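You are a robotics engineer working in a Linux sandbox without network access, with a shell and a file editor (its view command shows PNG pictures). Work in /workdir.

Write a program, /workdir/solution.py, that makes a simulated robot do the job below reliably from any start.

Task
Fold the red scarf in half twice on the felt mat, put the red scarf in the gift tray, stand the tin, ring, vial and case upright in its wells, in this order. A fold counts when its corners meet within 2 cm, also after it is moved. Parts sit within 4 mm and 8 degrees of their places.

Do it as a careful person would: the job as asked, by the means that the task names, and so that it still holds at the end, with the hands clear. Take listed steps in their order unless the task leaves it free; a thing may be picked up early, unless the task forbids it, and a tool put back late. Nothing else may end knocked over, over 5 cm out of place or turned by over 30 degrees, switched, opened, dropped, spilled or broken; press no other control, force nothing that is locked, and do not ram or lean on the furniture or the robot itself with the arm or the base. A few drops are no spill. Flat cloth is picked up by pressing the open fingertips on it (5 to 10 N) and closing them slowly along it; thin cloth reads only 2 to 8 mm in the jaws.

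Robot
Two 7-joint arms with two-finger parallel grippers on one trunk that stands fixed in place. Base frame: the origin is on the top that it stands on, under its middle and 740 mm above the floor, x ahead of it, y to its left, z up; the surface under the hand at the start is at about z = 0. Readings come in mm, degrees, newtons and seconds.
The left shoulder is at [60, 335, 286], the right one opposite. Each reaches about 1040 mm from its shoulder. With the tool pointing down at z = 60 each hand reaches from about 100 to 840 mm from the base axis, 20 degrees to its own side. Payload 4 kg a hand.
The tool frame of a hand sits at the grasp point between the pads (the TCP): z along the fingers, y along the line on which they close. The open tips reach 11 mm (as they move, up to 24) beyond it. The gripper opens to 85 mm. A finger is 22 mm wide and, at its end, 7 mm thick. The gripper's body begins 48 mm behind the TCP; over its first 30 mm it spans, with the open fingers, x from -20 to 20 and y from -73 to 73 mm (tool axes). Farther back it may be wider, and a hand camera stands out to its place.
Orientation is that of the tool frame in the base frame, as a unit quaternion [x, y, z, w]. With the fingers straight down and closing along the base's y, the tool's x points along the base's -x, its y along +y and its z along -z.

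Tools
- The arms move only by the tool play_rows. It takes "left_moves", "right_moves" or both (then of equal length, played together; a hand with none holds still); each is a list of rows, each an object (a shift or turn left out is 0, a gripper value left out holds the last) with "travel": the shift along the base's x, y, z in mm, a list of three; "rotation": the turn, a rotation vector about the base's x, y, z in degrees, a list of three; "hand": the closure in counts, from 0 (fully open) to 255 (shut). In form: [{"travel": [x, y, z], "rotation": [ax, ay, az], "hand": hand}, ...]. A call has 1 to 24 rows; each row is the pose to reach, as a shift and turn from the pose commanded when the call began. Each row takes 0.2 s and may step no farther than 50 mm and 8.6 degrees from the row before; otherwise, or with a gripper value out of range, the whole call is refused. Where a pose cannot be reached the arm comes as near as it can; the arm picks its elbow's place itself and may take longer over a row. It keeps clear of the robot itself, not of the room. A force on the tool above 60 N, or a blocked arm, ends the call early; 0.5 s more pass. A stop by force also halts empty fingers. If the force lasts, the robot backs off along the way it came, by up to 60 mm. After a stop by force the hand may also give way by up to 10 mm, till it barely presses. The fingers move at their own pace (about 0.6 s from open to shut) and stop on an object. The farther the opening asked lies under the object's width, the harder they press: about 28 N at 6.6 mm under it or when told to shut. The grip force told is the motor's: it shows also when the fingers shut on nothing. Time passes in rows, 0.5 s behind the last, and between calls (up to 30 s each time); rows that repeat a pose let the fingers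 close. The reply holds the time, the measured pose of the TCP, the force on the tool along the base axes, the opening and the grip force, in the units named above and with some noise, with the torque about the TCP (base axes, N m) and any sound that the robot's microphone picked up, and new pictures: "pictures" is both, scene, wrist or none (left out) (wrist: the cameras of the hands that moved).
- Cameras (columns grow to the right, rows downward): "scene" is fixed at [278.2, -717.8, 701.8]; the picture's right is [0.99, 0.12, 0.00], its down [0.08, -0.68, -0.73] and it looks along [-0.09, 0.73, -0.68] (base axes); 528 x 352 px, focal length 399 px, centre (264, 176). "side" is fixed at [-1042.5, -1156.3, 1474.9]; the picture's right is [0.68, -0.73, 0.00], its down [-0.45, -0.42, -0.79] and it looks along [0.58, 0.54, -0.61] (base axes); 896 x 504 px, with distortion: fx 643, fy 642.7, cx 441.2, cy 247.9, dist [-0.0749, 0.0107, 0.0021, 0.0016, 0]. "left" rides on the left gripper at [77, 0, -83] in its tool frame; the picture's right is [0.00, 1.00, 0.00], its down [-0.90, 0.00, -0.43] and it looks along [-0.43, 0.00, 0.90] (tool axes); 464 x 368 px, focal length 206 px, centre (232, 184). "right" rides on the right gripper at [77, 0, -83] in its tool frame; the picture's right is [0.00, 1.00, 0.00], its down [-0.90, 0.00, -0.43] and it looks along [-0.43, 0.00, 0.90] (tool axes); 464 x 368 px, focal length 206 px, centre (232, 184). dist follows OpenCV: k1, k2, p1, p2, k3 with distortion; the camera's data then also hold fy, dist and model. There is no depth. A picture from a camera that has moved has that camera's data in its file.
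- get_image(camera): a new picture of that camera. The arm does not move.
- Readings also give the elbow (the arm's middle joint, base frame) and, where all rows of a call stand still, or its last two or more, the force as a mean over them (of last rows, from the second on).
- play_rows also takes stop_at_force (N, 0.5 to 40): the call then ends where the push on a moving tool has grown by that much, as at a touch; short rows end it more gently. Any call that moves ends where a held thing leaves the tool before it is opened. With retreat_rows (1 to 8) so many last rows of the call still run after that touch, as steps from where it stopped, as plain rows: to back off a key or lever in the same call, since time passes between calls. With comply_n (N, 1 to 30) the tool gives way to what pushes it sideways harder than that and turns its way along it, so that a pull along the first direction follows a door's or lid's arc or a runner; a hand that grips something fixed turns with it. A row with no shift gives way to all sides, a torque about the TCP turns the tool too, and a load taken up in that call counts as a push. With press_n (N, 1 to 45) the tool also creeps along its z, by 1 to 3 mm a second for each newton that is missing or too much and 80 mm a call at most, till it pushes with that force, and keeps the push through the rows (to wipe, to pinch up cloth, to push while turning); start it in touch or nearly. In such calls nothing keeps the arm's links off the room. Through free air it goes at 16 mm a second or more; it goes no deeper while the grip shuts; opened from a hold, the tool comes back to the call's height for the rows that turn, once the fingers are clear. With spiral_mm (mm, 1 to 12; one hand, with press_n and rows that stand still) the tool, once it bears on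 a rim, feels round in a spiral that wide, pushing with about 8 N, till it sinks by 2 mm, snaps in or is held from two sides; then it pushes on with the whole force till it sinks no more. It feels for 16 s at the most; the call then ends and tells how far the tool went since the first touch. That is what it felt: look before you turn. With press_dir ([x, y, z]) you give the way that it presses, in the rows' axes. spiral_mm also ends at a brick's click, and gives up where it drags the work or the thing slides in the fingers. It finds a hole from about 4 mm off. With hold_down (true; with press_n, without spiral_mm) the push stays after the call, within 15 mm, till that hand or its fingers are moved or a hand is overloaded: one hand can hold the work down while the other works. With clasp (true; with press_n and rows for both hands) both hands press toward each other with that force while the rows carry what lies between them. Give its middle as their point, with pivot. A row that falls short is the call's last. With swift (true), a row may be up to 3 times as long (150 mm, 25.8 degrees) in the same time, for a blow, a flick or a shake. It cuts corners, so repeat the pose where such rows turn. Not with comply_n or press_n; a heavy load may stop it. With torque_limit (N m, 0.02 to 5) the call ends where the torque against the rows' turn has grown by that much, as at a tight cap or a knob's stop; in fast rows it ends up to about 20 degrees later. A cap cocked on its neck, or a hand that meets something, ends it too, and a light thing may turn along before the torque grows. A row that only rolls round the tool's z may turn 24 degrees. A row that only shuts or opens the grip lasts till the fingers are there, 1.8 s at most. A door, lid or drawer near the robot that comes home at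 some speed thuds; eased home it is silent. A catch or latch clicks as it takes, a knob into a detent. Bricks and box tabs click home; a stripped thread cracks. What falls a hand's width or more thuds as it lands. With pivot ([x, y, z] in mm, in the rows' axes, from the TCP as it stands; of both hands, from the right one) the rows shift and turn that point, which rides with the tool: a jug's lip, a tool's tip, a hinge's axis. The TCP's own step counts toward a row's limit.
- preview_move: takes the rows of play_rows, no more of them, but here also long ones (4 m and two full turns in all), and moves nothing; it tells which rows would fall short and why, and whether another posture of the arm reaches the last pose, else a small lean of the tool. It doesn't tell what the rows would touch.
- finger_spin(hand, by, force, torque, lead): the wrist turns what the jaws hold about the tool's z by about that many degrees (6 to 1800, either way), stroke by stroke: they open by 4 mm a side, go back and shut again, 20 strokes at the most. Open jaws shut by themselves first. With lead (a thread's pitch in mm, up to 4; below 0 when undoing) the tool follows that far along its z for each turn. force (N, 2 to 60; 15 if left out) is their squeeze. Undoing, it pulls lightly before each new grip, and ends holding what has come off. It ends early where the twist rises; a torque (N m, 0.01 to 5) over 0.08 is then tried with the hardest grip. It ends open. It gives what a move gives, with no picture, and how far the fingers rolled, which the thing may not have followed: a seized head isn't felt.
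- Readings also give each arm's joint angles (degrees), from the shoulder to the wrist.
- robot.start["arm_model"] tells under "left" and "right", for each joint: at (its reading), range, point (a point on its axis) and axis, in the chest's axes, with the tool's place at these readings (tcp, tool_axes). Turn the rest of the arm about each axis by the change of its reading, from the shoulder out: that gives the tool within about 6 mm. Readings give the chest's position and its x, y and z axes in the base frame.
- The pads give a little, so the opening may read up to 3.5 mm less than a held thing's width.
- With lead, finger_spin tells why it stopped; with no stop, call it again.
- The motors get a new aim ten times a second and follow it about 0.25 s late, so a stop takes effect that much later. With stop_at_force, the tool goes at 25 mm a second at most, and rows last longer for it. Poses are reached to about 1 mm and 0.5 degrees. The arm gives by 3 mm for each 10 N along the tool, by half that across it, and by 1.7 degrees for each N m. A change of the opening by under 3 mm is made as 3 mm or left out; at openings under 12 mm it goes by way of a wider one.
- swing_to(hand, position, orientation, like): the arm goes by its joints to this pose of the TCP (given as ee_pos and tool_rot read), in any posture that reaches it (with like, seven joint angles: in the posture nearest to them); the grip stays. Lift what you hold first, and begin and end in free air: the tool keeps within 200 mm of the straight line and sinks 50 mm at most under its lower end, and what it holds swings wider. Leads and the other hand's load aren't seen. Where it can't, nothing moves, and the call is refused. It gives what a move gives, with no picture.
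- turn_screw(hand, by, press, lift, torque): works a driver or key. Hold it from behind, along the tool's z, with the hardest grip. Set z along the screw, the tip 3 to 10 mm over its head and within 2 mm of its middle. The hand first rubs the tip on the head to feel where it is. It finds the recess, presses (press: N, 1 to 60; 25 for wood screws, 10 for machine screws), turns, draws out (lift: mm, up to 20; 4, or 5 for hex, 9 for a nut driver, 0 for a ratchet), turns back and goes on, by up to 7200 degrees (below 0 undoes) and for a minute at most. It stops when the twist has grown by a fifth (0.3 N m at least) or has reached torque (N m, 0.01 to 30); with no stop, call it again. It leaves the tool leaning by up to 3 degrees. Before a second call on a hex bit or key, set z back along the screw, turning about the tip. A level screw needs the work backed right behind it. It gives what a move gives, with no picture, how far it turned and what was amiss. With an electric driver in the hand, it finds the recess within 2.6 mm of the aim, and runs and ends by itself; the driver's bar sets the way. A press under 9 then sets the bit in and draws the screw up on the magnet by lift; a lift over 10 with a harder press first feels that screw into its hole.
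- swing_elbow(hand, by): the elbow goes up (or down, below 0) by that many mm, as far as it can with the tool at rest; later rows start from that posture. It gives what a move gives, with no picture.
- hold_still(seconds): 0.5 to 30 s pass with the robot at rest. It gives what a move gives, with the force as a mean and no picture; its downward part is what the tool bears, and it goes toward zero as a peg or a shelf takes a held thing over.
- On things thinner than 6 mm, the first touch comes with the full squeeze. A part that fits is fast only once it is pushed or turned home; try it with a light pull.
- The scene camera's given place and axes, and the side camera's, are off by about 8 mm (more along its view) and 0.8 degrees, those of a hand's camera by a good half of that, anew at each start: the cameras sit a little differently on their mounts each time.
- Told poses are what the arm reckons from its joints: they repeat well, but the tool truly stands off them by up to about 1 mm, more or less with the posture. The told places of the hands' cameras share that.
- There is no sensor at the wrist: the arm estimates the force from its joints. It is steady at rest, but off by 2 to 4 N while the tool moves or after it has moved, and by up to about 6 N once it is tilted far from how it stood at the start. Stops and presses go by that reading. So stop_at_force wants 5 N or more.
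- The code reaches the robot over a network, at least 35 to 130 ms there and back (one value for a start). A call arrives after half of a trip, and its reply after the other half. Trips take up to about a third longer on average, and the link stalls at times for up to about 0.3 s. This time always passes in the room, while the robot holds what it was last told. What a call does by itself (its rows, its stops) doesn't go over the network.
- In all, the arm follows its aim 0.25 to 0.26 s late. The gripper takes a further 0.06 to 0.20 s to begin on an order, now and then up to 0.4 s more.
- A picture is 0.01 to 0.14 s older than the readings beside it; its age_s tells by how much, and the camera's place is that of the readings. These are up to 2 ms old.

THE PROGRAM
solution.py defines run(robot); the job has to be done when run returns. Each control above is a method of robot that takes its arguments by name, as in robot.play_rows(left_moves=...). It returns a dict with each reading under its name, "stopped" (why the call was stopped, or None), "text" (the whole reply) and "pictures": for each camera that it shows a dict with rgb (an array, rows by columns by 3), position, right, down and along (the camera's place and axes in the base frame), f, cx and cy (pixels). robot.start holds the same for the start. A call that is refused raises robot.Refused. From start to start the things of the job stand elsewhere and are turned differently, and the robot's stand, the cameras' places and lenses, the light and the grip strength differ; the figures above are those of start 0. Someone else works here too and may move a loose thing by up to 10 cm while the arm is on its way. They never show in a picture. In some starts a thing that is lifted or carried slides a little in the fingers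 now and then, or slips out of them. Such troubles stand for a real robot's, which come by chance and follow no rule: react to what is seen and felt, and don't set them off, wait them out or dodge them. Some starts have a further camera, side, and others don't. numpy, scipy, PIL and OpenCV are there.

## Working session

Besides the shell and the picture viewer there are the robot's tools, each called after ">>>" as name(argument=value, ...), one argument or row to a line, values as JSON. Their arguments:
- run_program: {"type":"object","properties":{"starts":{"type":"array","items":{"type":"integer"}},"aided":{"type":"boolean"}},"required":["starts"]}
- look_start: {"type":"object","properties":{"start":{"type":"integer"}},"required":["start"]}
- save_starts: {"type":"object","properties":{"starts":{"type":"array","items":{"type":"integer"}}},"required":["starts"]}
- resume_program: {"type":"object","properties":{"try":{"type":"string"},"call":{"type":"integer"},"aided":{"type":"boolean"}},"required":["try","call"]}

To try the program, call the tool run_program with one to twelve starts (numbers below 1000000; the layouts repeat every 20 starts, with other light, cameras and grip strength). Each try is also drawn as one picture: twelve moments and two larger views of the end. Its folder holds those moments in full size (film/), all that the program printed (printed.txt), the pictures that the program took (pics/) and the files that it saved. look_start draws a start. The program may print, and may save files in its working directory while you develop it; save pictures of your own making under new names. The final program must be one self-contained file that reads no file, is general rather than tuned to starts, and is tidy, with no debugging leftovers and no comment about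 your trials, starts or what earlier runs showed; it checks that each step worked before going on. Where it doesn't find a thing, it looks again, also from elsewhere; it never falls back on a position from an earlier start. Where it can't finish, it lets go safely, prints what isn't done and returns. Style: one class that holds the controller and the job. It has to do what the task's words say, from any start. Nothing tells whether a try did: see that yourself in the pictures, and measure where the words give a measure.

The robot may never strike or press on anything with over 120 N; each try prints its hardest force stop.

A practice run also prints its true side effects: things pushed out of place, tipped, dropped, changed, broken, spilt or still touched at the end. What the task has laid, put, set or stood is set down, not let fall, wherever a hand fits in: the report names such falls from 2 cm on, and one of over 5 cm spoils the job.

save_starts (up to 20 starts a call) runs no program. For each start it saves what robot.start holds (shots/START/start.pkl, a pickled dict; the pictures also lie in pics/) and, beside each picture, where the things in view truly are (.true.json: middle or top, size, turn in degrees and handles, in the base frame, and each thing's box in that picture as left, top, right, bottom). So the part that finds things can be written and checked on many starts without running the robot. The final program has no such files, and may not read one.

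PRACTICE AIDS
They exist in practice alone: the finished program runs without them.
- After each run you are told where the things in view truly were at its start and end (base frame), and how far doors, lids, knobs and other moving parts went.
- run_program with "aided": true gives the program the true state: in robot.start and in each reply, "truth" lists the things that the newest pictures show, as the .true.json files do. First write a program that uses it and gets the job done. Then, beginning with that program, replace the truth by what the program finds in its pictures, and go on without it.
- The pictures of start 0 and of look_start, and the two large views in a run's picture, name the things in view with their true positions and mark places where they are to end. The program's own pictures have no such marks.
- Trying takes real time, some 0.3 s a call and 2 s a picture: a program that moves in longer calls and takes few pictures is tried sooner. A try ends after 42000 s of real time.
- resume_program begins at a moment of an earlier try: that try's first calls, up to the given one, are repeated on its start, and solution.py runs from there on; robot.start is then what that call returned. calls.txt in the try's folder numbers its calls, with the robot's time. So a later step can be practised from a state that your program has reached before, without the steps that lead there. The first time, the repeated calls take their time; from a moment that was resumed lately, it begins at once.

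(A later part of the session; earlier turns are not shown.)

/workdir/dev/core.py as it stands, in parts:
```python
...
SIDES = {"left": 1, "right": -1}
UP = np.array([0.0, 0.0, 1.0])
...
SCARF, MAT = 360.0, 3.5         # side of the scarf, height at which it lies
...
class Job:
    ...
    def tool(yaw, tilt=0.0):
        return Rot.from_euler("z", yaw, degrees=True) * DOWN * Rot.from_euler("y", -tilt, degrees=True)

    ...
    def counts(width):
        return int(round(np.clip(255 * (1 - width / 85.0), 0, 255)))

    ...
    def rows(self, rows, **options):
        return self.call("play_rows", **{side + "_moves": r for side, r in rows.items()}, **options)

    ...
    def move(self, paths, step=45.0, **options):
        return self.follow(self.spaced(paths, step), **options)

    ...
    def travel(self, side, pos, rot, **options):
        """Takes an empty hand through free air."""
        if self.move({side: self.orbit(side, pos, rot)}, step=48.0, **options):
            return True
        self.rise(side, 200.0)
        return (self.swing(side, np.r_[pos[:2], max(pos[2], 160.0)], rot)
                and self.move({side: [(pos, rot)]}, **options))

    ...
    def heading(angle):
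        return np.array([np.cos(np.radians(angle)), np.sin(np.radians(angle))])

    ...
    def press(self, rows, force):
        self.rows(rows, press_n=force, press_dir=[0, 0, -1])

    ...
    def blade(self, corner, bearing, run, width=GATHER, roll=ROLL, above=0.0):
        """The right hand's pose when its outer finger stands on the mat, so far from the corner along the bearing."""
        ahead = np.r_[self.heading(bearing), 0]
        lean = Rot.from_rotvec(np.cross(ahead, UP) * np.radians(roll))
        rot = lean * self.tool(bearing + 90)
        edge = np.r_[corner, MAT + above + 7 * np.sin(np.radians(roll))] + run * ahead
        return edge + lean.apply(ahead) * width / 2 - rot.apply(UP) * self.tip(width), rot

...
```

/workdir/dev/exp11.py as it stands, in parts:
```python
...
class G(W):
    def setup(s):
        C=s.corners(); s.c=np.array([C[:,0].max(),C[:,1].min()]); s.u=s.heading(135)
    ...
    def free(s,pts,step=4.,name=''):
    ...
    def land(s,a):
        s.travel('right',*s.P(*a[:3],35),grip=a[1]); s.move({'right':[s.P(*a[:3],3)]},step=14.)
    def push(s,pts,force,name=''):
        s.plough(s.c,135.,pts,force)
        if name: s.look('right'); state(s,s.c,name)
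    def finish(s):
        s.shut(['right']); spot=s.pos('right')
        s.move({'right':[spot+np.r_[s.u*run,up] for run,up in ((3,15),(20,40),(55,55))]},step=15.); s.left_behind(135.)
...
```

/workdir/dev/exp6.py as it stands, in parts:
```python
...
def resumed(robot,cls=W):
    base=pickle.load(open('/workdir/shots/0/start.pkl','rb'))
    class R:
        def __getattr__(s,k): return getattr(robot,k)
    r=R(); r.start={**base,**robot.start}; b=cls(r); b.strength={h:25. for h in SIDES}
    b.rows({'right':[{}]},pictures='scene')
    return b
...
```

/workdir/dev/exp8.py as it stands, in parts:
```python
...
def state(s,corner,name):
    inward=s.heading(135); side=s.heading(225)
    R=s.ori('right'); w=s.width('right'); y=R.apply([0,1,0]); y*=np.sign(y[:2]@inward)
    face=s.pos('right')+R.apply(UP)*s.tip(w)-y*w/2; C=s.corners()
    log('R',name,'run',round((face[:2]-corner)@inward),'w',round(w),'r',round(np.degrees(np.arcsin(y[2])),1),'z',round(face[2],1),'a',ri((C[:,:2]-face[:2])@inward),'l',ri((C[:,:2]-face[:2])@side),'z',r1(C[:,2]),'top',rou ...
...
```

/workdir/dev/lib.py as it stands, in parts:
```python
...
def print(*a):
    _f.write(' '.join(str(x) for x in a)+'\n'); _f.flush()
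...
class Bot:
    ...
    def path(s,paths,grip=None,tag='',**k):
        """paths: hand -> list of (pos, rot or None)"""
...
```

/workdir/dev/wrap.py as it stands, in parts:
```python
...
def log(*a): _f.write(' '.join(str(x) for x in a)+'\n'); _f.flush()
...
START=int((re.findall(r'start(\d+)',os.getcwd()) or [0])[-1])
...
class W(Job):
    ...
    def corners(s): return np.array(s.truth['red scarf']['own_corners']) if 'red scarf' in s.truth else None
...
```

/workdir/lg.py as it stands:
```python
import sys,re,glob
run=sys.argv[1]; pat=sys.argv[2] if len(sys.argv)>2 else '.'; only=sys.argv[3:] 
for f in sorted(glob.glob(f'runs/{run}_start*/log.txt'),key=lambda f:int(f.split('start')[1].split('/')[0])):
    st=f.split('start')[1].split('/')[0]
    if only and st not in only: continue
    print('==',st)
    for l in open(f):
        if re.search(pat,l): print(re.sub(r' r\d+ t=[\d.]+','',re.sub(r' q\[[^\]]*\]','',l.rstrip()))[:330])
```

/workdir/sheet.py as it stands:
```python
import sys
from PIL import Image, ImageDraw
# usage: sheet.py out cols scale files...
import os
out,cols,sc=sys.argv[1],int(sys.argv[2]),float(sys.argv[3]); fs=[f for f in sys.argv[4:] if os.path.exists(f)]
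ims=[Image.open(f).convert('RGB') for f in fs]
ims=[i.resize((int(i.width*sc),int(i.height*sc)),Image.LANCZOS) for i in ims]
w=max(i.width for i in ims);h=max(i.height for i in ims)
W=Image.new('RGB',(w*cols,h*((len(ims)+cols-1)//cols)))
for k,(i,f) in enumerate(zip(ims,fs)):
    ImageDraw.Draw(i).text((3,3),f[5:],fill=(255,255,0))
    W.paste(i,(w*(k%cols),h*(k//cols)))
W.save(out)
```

>>> resume_program(
  try="148_start66",
  call=51,
  aided=true,
)

```text
start 66: the program ran to its end; ended at 133 s after 12 calls; force stops 0; side effects: neckerchief is still touched; picture: runs/150_start66/film.png
truly, at the start (base frame, mm): red scarf middle [400.0, -47.0, 3.0], its own corners [[220.0, 133.0, 3.0], [220.0, -227.0, 3.0], [580.0, -227.0, 3.0], [580.0, 133.0, 3.0]], 100% lying open; felt mat top [460.0, -27.0, 3.0], turned 90.0 degrees; gift tray top [292.0, -438.0, 4.0], turned 90.0 degrees; hair pin tin middle [269.0, -767.0, 13.0], turned 86.0 degrees; wooden scarf ring middle [412.0, -722.0, 13.0], turned 141.0 degrees; glitter vial middle [91.0, -730.0, 21.0], turned -140.0 degrees; brooch case middle [123.0, -661.0, 15.0], turned 90.0 degrees; bare hair stick middle [232.0, -847.0, 22.0], turned -90.0 degrees; bare hair stick middle [232.0, -885.0, 22.0], turned -90.0 degrees; stick rest middle [210.0, -885.0, 11.0], turned -90.0 degrees; bare hair stick middle [232.0, -923.0, 22.0], turned -90.0 degrees; gift tray middle [292.0, -478.0, 15.0], turned -90.0 degrees
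truly, at the end (base frame, mm): red scarf middle [353.0, -3.0, 25.0], its own corners [[360.0, -8.0, 60.0], [424.0, -66.0, 4.0], [365.0, -5.0, 54.0], [359.0, -9.0, 55.0]], 22% lying open; felt mat top [460.0, -27.0, 3.0], turned 90.0 degrees; gift tray top [292.0, -438.0, 4.0], turned 90.0 degrees; hair pin tin middle [269.0, -767.0, 13.0], turned 86.0 degrees; wooden scarf ring middle [412.0, -722.0, 13.0], turned 141.0 degrees; glitter vial middle [91.0, -730.0, 21.0], turned -140.0 degrees; brooch case middle [123.0, -661.0, 15.0], turned 90.0 degrees; folded teal t-shirt middle [345.0, 368.0, 31.0], turned -89.0 degrees; folded teal t-shirt middle [355.0, 372.0, 10.0], turned -91.0 degrees
```

```bash
cd /workdir && for r in 149 150; do python3 lg.py $r '^R ' | cut -c1-170; done
```

```text
== 64
R in[0,0,0] run 15 w 85 r 3.4 z 3.7 a [4,-1,0,9] l [9,-5,-2,13] z [12.0,3.0,3.0,10.0] top 25
R up1[-1,-1,0] run 23 w 85 r 3.4 z 6.5 a [3,1,0,8] l [11,-4,-3,16] z [28.0,7.0,6.0,24.0] top 28
R up2[-1,-1,1] run 31 w 85 r 3.4 z 9.1 a [1,-1,1,5] l [12,-2,-2,17] z [39.0,9.0,7.0,34.0] top 39
R down[0,-1,2] run 39 w 76 r 5.7 z 5.1 a [-2,-5,0,1] l [12,-2,-2,17] z [43.0,3.0,4.0,38.0] top 43
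R close run 98 w 5 r -0.0 z 4.6 a [12,-5,1,2] l [26,-1,-3,17] z [62.0,4.0,9.0,64.0] top 64
R lifted 0 w2.5 [[-16,-6],[12,4],[10,10],[-4,-8]] z [112,52,59,114] max 67 top 114 op 0.15
== 66
R in[2,-1,2] run 15 w 83 r 3.4 z 4.2 a [1,0,0,0] l [0,-2,-3,4] z [4.0,3.0,4.0,3.0] top 26
R up1[1,0,0] run 25 w 82 r 3.7 z 4.9 a [1,-1,2,1] l [-1,0,-3,4] z [6.0,3.0,4.0,4.0] top 26
R up2[2,0,0] run 32 w 82 r 3.7 z 7.7 a [1,-12,2,1] l [-1,-1,-3,5] z [9.0,4.0,6.0,6.0] top 31
R down[1,-2,5] run 38 w 76 r 5.7 z 5.8 a [2,-16,-1,0] l [0,0,-3,5] z [7.0,4.0,4.0,4.0] top 32
R close run 98 w 4 r 0.1 z 5.6 a [1,-27,-2,1] l [3,1,-3,4] z [10.0,4.0,4.0,4.0] top 44
R lifted 1 w2.4 [[-17,14],[47,-44],[-12,17],[-18,13]] z [60,4,54,55] max 103 top 95 op 0.22
```

```bash
cd /workdir && ls runs/150_start66/*.png | head -20; python3 sheet.py /tmp/s.png 3 1 runs/150_start66/v*_free_right.png runs/150_start66/v*_push_right.png runs/150_start66/v*left_behind_right.png
```

```text
runs/150_start66/film.png
runs/150_start66/v001_resumed_scene.png
runs/150_start66/v004_free_right.png
runs/150_start66/v005_free_right.png
runs/150_start66/v006_free_right.png
runs/150_start66/v007_free_right.png
runs/150_start66/v009_push_right.png
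runs/150_start66/v012_left_behind_right.png
```

View /tmp/s.png

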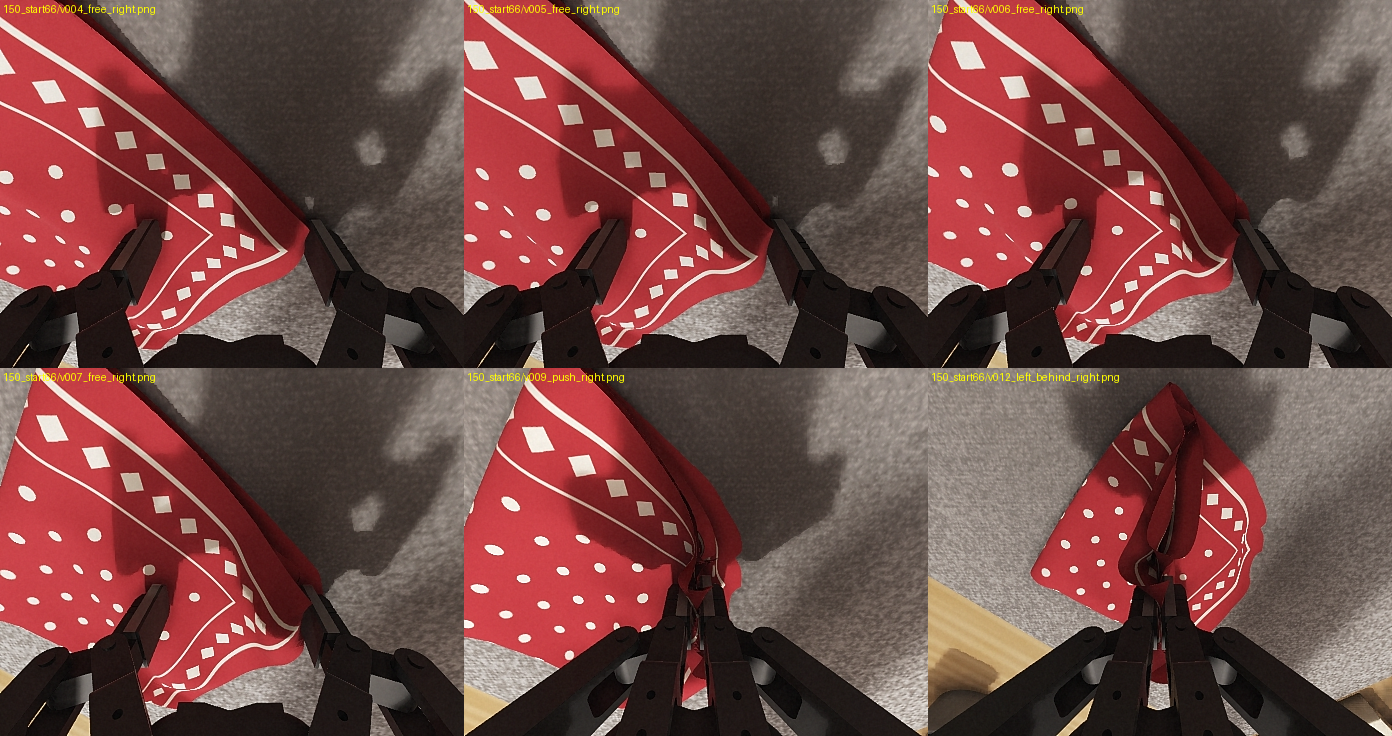

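```bash
cd /workdir
cat >> dev/exp11.py <<'EOF'
def blow(s,roll=8,w=64,runup=50,end=48,swift=False,dz=-1.5):
    s.setup(); s.land((-runup,w,roll)); s.free([(-runup,w,roll,3),(-runup,w,roll,dz)])
    stops=[end] if swift else [end-49,end]
    s.rows({'right':[{'travel':np.r_[s.u*(r+runup),0].tolist()} for r in stops+[end]]},pictures='wrist',**({'swift':True} if swift else {})); state(s,s.c,'blow'+str(ri(s.now['right_contact_force'])))
    s.push([(end,w,roll),(74,32,8),(94,12,0),(100,6,0)],10.,'close'); s.finish()
EOF
cat > solution.py <<'EOF'
import sys; sys.path.insert(0,'/workdir/dev')
from exp11 import *
def run(robot):
    blow(resumed(robot,G),swift=True)
EOF
```

```text
(no output)
```

>>> resume_program(
  try="148_start64",
  call=52,
  aided=true,
)

```text
start 64: the program ran to its end; ended at 128 s after 10 calls; force stops 0; side effects: neckerchief is still touched; picture: runs/151_start64/film.png
truly, at the start (base frame, mm): red scarf middle [400.0, 53.0, 3.0], its own corners [[220.0, 233.0, 3.0], [220.0, -127.0, 3.0], [580.0, -127.0, 3.0], [580.0, 233.0, 3.0]], 100% lying open; felt mat top [460.0, 73.0, 3.0], turned 90.0 degrees; gift tray top [292.0, -338.0, 4.0], turned 90.0 degrees; hair pin tin middle [565.0, -610.0, 13.0], turned 148.0 degrees; wooden scarf ring middle [143.0, -638.0, 13.0], turned 179.0 degrees; glitter vial middle [202.0, -559.0, 21.0], turned -104.0 degrees; brooch case middle [487.0, -625.0, 15.0], turned 161.0 degrees; bare hair stick middle [232.0, -747.0, 22.0], turned -90.0 degrees; bare hair stick middle [232.0, -785.0, 22.0], turned -90.0 degrees; small wicker basket middle [498.0, -391.0, 20.0], turned -91.0 degrees; gift tray middle [292.0, -378.0, 15.0], turned -90.0 degrees; stick rest middle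 [210.0, -785.0, 11.0], turned -90.0 degrees; bare hair stick middle [232.0, -823.0, 22.0], turned -90.0 degrees; hair stick pattern card middle [619.0, -945.0, 133.0], turned -90.0 degrees; pearl bead middle [260.0, -930.0, 11.0], turned -90.0 degrees
truly, at the end (base frame, mm): red scarf middle [345.0, 44.0, 29.0], its own corners [[364.0, 38.0, 61.0], [367.0, 34.0, 53.0], [362.0, 36.0, 57.0], [358.0, 31.0, 56.0]], 16% lying open; felt mat top [460.0, 73.0, 3.0], turned 90.0 degrees; gift tray top [292.0, -338.0, 4.0], turned 90.0 degrees; hair pin tin middle [565.0, -610.0, 13.0], turned 148.0 degrees; wooden scarf ring middle [143.0, -638.0, 13.0], turned 179.0 degrees; glitter vial middle [202.0, -559.0, 21.0], turned -104.0 degrees; brooch case middle [487.0, -625.0, 15.0], turned 161.0 degrees; folded teal t-shirt middle [345.0, 468.0, 31.0], turned -89.0 degrees; folded teal t-shirt middle [355.0, 472.0, 10.0], turned -91.0 degrees
```

>>> resume_program(
  try="148_start66",
  call=51,
  aided=true,
)

```text
start 66: the program ran to its end; ended at 129 s after 10 calls; force stops 0; side effects: neckerchief is still touched; picture: runs/152_start66/film.png
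truly, at the start (base frame, mm): red scarf middle [400.0, -47.0, 3.0], its own corners [[220.0, 133.0, 3.0], [220.0, -227.0, 3.0], [580.0, -227.0, 3.0], [580.0, 133.0, 3.0]], 100% lying open; felt mat top [460.0, -27.0, 3.0], turned 90.0 degrees; gift tray top [292.0, -438.0, 4.0], turned 90.0 degrees; hair pin tin middle [269.0, -767.0, 13.0], turned 86.0 degrees; wooden scarf ring middle [412.0, -722.0, 13.0], turned 141.0 degrees; glitter vial middle [91.0, -730.0, 21.0], turned -140.0 degrees; brooch case middle [123.0, -661.0, 15.0], turned 90.0 degrees; bare hair stick middle [232.0, -847.0, 22.0], turned -90.0 degrees; bare hair stick middle [232.0, -885.0, 22.0], turned -90.0 degrees; stick rest middle [210.0, -885.0, 11.0], turned -90.0 degrees; bare hair stick middle [232.0, -923.0, 22.0], turned -90.0 degrees; gift tray middle [292.0, -478.0, 15.0], turned -90.0 degrees
truly, at the end (base frame, mm): red scarf middle [346.0, 4.0, 16.0], its own corners [[361.0, -6.0, 58.0], [420.0, -64.0, 4.0], [410.0, -53.0, 5.0], [356.0, -11.0, 55.0]], 23% lying open; felt mat top [460.0, -27.0, 3.0], turned 90.0 degrees; gift tray top [292.0, -438.0, 4.0], turned 90.0 degrees; hair pin tin middle [269.0, -767.0, 13.0], turned 86.0 degrees; wooden scarf ring middle [412.0, -722.0, 13.0], turned 141.0 degrees; glitter vial middle [91.0, -730.0, 21.0], turned -140.0 degrees; brooch case middle [123.0, -661.0, 15.0], turned 90.0 degrees; folded teal t-shirt middle [345.0, 368.0, 31.0], turned -89.0 degrees; folded teal t-shirt middle [355.0, 372.0, 10.0], turned -91.0 degrees
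```

```bash
cd /workdir && for r in 151 152; do python3 lg.py $r '^R ' | cut -c1-170; done
```

```text
== 64
R blow[1,0,2] run 47 w 64 r 7.8 z 4.8 a [1,0,-1,0] l [2,-2,0,7] z [6.0,3.0,3.0,4.0] top 30
R close run 98 w 5 r 0.0 z 4.7 a [0,0,0,1] l [-3,-2,0,6] z [10.0,4.0,5.0,5.0] top 32
R lifted 0 w2.5 [[1,3],[4,-1],[-1,1],[-5,-4]] z [61,53,57,56] max 10 top 82 op 0.16
== 66
R blow[4,-1,4] run 44 w 66 r 7.3 z 5.5 a [2,0,0,1] l [0,0,-2,6] z [6.0,3.0,4.0,4.0] top 27
R close run 99 w 5 r -0.2 z 5.3 a [1,-23,-6,1] l [1,1,-1,7] z [8.0,4.0,4.0,5.0] top 29
R lifted 1 w2.0 [[-26,28],[33,-30],[23,-20],[-31,22]] z [58,4,5,55] max 99 top 77 op 0.23
```

```bash
cd /workdir && python3 sheet.py /tmp/s.png 3 1 runs/151_start64/v*_right.png runs/152_start66/v*_right.png; grep -E '^\[' runs/152_start66/log.txt | sed -E 's/ r[0-9]+ t=/ t=/; s/ q\[[^]]*\]//' | cut -c1-210 | tail -7
```

```text
[4 free ] t=120.8 r[487.6,-132.4,25.8] F[0,1,5] w64.8 g1
[5 blow ] t=121.8 r[420.3,-63.8,25.8] F[4,-1,4] w65.6 g2 S[[441,-84,6],[442,-85,3],[443,-84,4],[437,-89,4]] top27 op0.25
[6 plough ] t=124.2 r[401.5,-45.0,29.3] F[3,-3,10] w4.8 g0 S[[402,-46,8],[419,-64,4],[408,-50,4],[398,-51,5]] top29 op0.24
[7 push ] t=125.0 r[401.5,-44.9,29.3] F[3,-3,10] w4.8 g1
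[8 shut ] t=126.1 r[401.4,-44.8,29.3] F[2,-3,10] w2.0 g21 S[[402,-45,8],[419,-64,4],[409,-51,4],[397,-50,5]] top31 op0.23
[9 finish ] t=128.3 r[360.6,-5.9,79.3] F[0,0,-2] w2.0 g21 S[[361,-6,58],[420,-64,4],[410,-53,5],[356,-11,55]] top77 op0.23
[10 left_behind ] t=129.2 r[360.6,-5.8,79.3] F[0,0,-2] w2.0 g21
```

View /tmp/s.png

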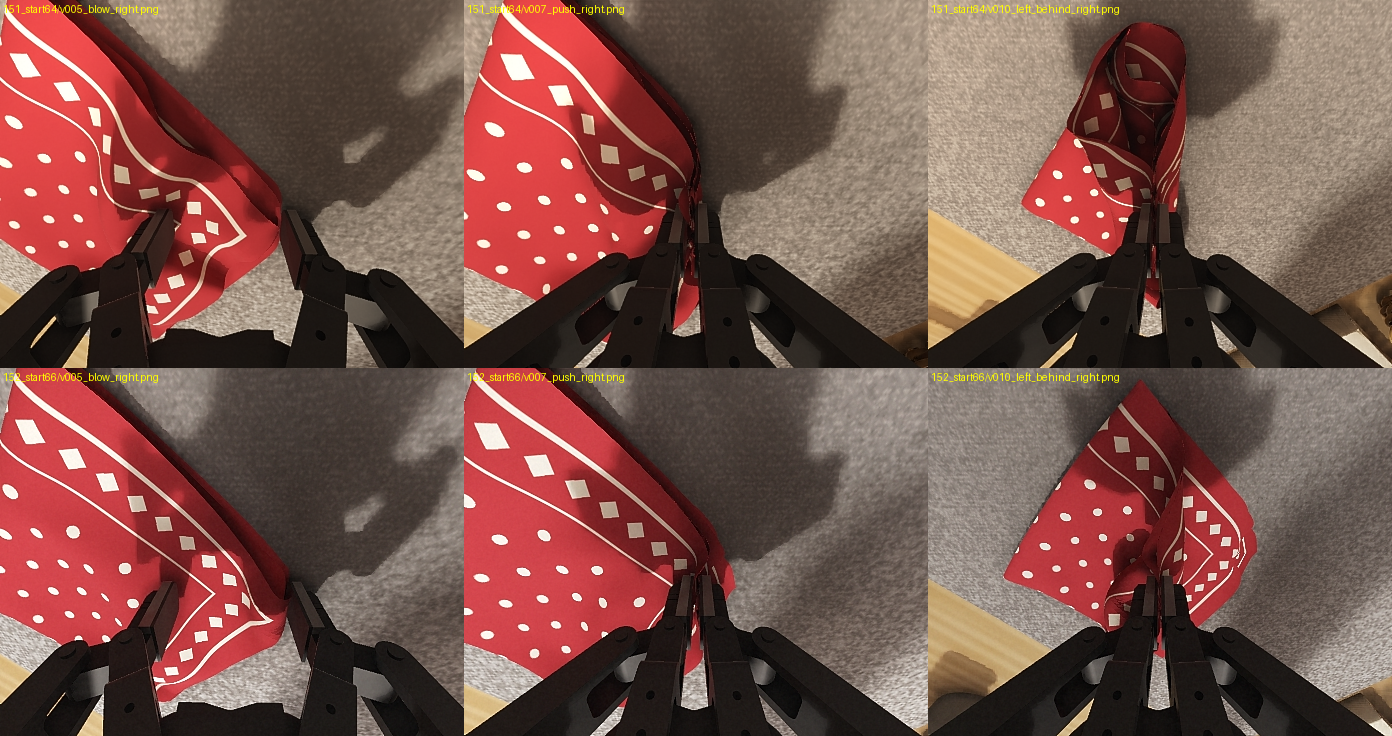

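```bash
cd /workdir
cat dev/exp9.py lab.py; cat dev/exp7.py | head -8; grep -c . runs/128_start*/log.txt | head -3; ls runs | grep '^128'
```

```text
from wrap import *
RUN=int(re.findall(r'/(\d+)_start',os.getcwd())[-1])
class L(W):
    def pose(s,c,run,w,roll,dz=0.,lat=0.,b=45.,outer=False,tilt=0.):
        p=c+run*s.heading(45)+lat*s.heading(135)
        if outer: p=p-(w+14-7)*s.heading(b)
        pos,rot=s.blade(p,b,w,roll)
        if outer and roll<0: pos=pos+UP*(w+14)*np.sin(np.radians(-roll))
        return pos+dz*UP,rot
    def go(s,c,a,pts,force=None,step=6.,**k):
        start,rot=s.pose(c,*a,**k); rows=[]; a=np.array(list(a)+[0]*(5-len(a)),float)
        for b in pts:
            b=np.array(list(b)+[0]*(5-len(b)),float)
            for q in np.linspace(a,b,max(1,int(np.ceil((np.abs(b-a)/(step,8,3,step,step)).max())))+1)[1:]:
                pos,turn=s.pose(c,*q,**k); rows.append({'hand':s.counts(q[1]),'travel':(pos-start).tolist(),'rotation':np.degrees((turn*rot.inv()).as_rotvec()).tolist()})
            a=b
        if force: s.press({'right':rows},force)
        else: s.rows({'right':rows})
    def land(s,c,a,force,**k):
        start,rot=s.pose(c,*a,**k)
        s.move({'right':[np.r_[s.pos('right')[:2],start[2]+30],(start+30*UP,rot),start+28*UP,start+2.5*UP]},step=14.,grip=a[1]); s.press({'right':[{}]*5},force)
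    def peek(s):
        s.rows({'right':[{}]},pictures='wrist'); return s.corners()[1],s.truth['red scarf']['top_z']
    def lab(s,V,order):
        s.strength={h:25. for h in SIDES}; home=s.corners()[1,:2].copy(); mid=s.corners()[:,:2].mean(0)+[15,15]
        s.travel('left',np.r_[mid,120.],s.tool(225),grip=40.); s.move({'left':[np.r_[mid,MAT+s.tip(40)+3]]},step=20.); s.rows({'left':[{}]*5},press_n=14.,press_dir=[0,0,-1])
        s.travel('right',np.r_[home,120.],s.tool(135)); tip,top0=s.peek()
        for v in order:
            c=tip[:2]; V[v](s,c); tip,top=s.peek()
            log('R',v,'before',round(top0),'top',round(top),'moved',round((tip[:2]-c)@s.heading(45)),'z',round(tip[2]))
            a=(9,64,7); c=tip[:2]; s.land(c,a,9.)
            d=home-c; s.go(c,a,[(9+d@s.heading(45)-9,64,7,0,d@s.heading(135))],9.,step=12.)
            s.move({'right':[s.pos('right')+30*UP]}); tip,top0=s.peek()
def plain(w,roll,F,step=6.,**k):
    def f(s,c): s.land(c,(-8,w,roll),F,**k); s.go(c,(-8,w,roll),[(45+0.4*F,w,roll)],F,step,**k)
    return f
def bump(w,roll,h=6.,**k):
    def f(s,c):
        s.land(c,(-8,w,roll),6.,**k); s.go(c,(-8,w,roll),[(8,w,roll),(18,w,roll,h),(28,w,roll)],None,6.,**k); s.go(c,(28,w,roll),[(48,w,roll)],8.,**k)
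    return f
def clamp(w,roll,F):
    def f(s,c): s.land(c,(12,w,roll),F); s.go(c,(12,w,roll),[(60,w,roll)],F)
    return f

def runup(w,roll,F,step,back):
    def f(s,c): s.land(c,(-back,w,roll),F); s.go(c,(-back,w,roll),[(45+0.4*F,w,roll)],F,step)
    return f
def bump2(w,roll,h,step=6.):
    def f(s,c):
        s.land(c,(-8,w,roll),6.); s.go(c,(-8,w,roll),[(8,w,roll),(16,w,roll,h)],None,step); tip,top=s.peek()
        log('B h',h,'tip',r1([(tip[:2]-c)@s.heading(45),tip[2]]),'hand',r1(s.pos('right')-s.pose(c,16,w,roll)[0]),top)
        s.go(c,(16,w,roll,h),[(28,w,roll)],None,step); s.go(c,(28,w,roll),[(48,w,roll)],8.)
    return f
import sys,glob,re,collections
D=collections.defaultdict(list)
for f in sorted(glob.glob(f'runs/{sys.argv[1]}_start*/log.txt')):
    for i,l in enumerate([l for l in open(f) if l.startswith('R ') and 'before' in l]):
        t=l.split(); D[t[1]].append(f"{i}:{t[3]}>{t[5]}/m{t[7]}z{t[9]}")
for k in sorted(D): print(k.ljust(8),' '.join(D[k]))
from exp6 import *
def take(s,corner,nudge=38.,rolls=(8,8,0,0),bear=0.,name='',wig=0.,widths=(64,32,12,6),hang=True):
    corner=np.array(corner,float); bearing=135.+bear; inward=s.heading(bearing); side=s.heading(bearing+90)
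    P=s.corners()
    st=[(*(corner-6*inward),bearing,widths[0],rolls[0])]
    p=corner+nudge*inward
    if wig: st+=[(*(p+wig*side),bearing,widths[0],rolls[0])]
    st+=[(*(p+inward*(widths[0]-w)),bearing,w,r) for w,r in zip(widths,rolls)]
runs/128_start0/log.txt:95
runs/128_start100/log.txt:95
runs/128_start120/log.txt:95
128_start0
128_start100
128_start120
128_start140
128_start20
128_start40
128_start60
128_start80
```

```bash
cd /workdir && cat > dev/exp12.py <<'EOF'
from wrap import *
RUN=int(re.findall(r'/(\d+)_start',os.getcwd())[-1])
class L(W):
    # station: run, w, roll, dz, lat, twist
    def pose(s,a):
        a=list(a)+[0]*(6-len(a)); return s.blade(s.c+a[0]*s.heading(45)+a[4]*s.heading(135),45.+a[5],0,a[1],a[2],a[3])
    def go(s,pts,force=None,step=8.,direct=False,**k):
        start,rot=s.pose(s.a); rows=[]; a=np.array(list(s.a)+[0]*(6-len(s.a)),float)
        for b in pts:
            b=np.array(list(b)+[0]*(6-len(b)),float)
            for q in [b] if direct else np.linspace(a,b,max(1,int(np.ceil((np.abs(b-a)/(step,8,3,step,step,7)).max())))+1)[1:]:
                pos,turn=s.pose(q); rows.append({'hand':s.counts(q[1]),'travel':(pos-start).tolist(),'rotation':np.degrees((turn*rot.inv()).as_rotvec()).tolist()})
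            a=b
        s.a=tuple(a)
        if force: s.press({'right':rows},force)
        else: s.rows({'right':rows},**k)
    def land(s,a,force):
        s.a=a; start,rot=s.pose(a)
        s.move({'right':[np.r_[s.pos('right')[:2],start[2]+30],(start+30*UP,rot),start+2.5*UP]},step=14.,grip=a[1]); s.press({'right':[{}]*4},force)
    def peek(s):
        s.rows({'right':[{}]},pictures='wrist'); return s.corners()[1],s.truth['red scarf']['top_z']
    def lab(s,V,order):
        s.strength={h:25. for h in SIDES}; home=s.corners()[1,:2].copy(); mid=s.corners()[:,:2].mean(0)+[15,15]
        s.travel('left',np.r_[mid,120.],s.tool(225),grip=40.); s.move({'left':[np.r_[mid,MAT+s.tip(40)+3]]},step=20.); s.rows({'left':[{}]*5},press_n=14.,press_dir=[0,0,-1])
        s.travel('right',np.r_[home,120.],s.tool(135)); tip,top0=s.peek()
        for v in order:
            s.c=tip[:2]; w,roll,f=V[v]
            s.land((-8,w,roll),8.); s.go([(26,w,roll)],8.,6.); _,top1=s.peek()
            if top1<8: f(s,w,roll)
            tip,top=s.peek()
            log('R',v,'before',round(top1),'top',round(top),'moved',round((tip[:2]-s.c)@s.heading(45)),'z',round(tip[2]),'fresh',round(top0))
            s.c=tip[:2]; s.land((11,64,7),9.); d=home-s.c
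            s.go([(d@s.heading(45)-3,64,7,0,d@s.heading(135))],9.,12.)
            s.move({'right':[s.pos('right')+30*UP]}); tip,top0=s.peek()
def on(s,w,r,F=8.): s.go([(62,w,r)],F)
def hop(h,fw):
    def f(s,w,r): s.go([(26+fw,w,r,h+3),(26+2*fw,w,r,0),(26+2*fw+4,w,r,0)],direct=True); on(s,w,r)
    return f
def pinch(s,w,r): s.go([(26,32,0)],8.); s.go([(26,32,0)]*3,28.,direct=True); s.go([(43,15,0)],28.,direct=True)
def twist(s,w,r): s.go([(38,w,r,0,0,28),(56,w,r,0,0,-28),(62,w,r,0,0,0)],8.)
def lat(s,w,r): s.go([(38,w,r,0,20),(56,w,r,0,-20),(62,w,r,0,0)],8.)
def swift(s,w,r): s.go([(62,w,r)]*2,direct=True,swift=True)
def rock(s,w,r): s.go([(26,w,1.2)]*4,22.); s.go([(62,w,1.2)],22.)
def step(s,w,r): s.go([(26,w,r,8),(32,w,r,8),(32,w,r,4)],direct=True); s.go([(32,w,r,4)]*3,14.,direct=True); s.go([(68,w,r,4)],14.)
V={'none':(64,8,on),'hop8':(64,8,hop(8,9)),'hop8r3':(84,3,hop(8,9)),'hop4r3':(84,3,hop(4,7)),'pinch':(64,8,pinch),'twist':(64,8,twist),'lat':(64,8,lat),'swift':(64,8,swift),'rock':(84,8,rock),'step':(64,8,step)}
EOF
cat > solution.py <<'EOF'
import sys; sys.path.insert(0,'/workdir/dev')
from exp12 import *
def run(robot):
    names=list(V); k=START//20
    L(robot).lab(V,[names[(k+3*i)%10] for i in range(5)])
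EOF
cat > lab.py <<'EOF'
import sys,glob,re,collections
D=collections.defaultdict(list)
for f in sorted(glob.glob(f'runs/{sys.argv[1]}_start*/log.txt')):
    for i,l in enumerate([l for l in open(f) if l.startswith('R ') and 'before' in l]):
        t=l.split(); D[t[1]].append(f"{i}:{t[3]}>{t[5]}/m{t[7]}z{t[9]}" if int(t[3])<8 else f"({t[11]},{t[3]})")
for k in sorted(D): print(k.ljust(8),' '.join(D[k]))
EOF
```

```text
(no output)
```

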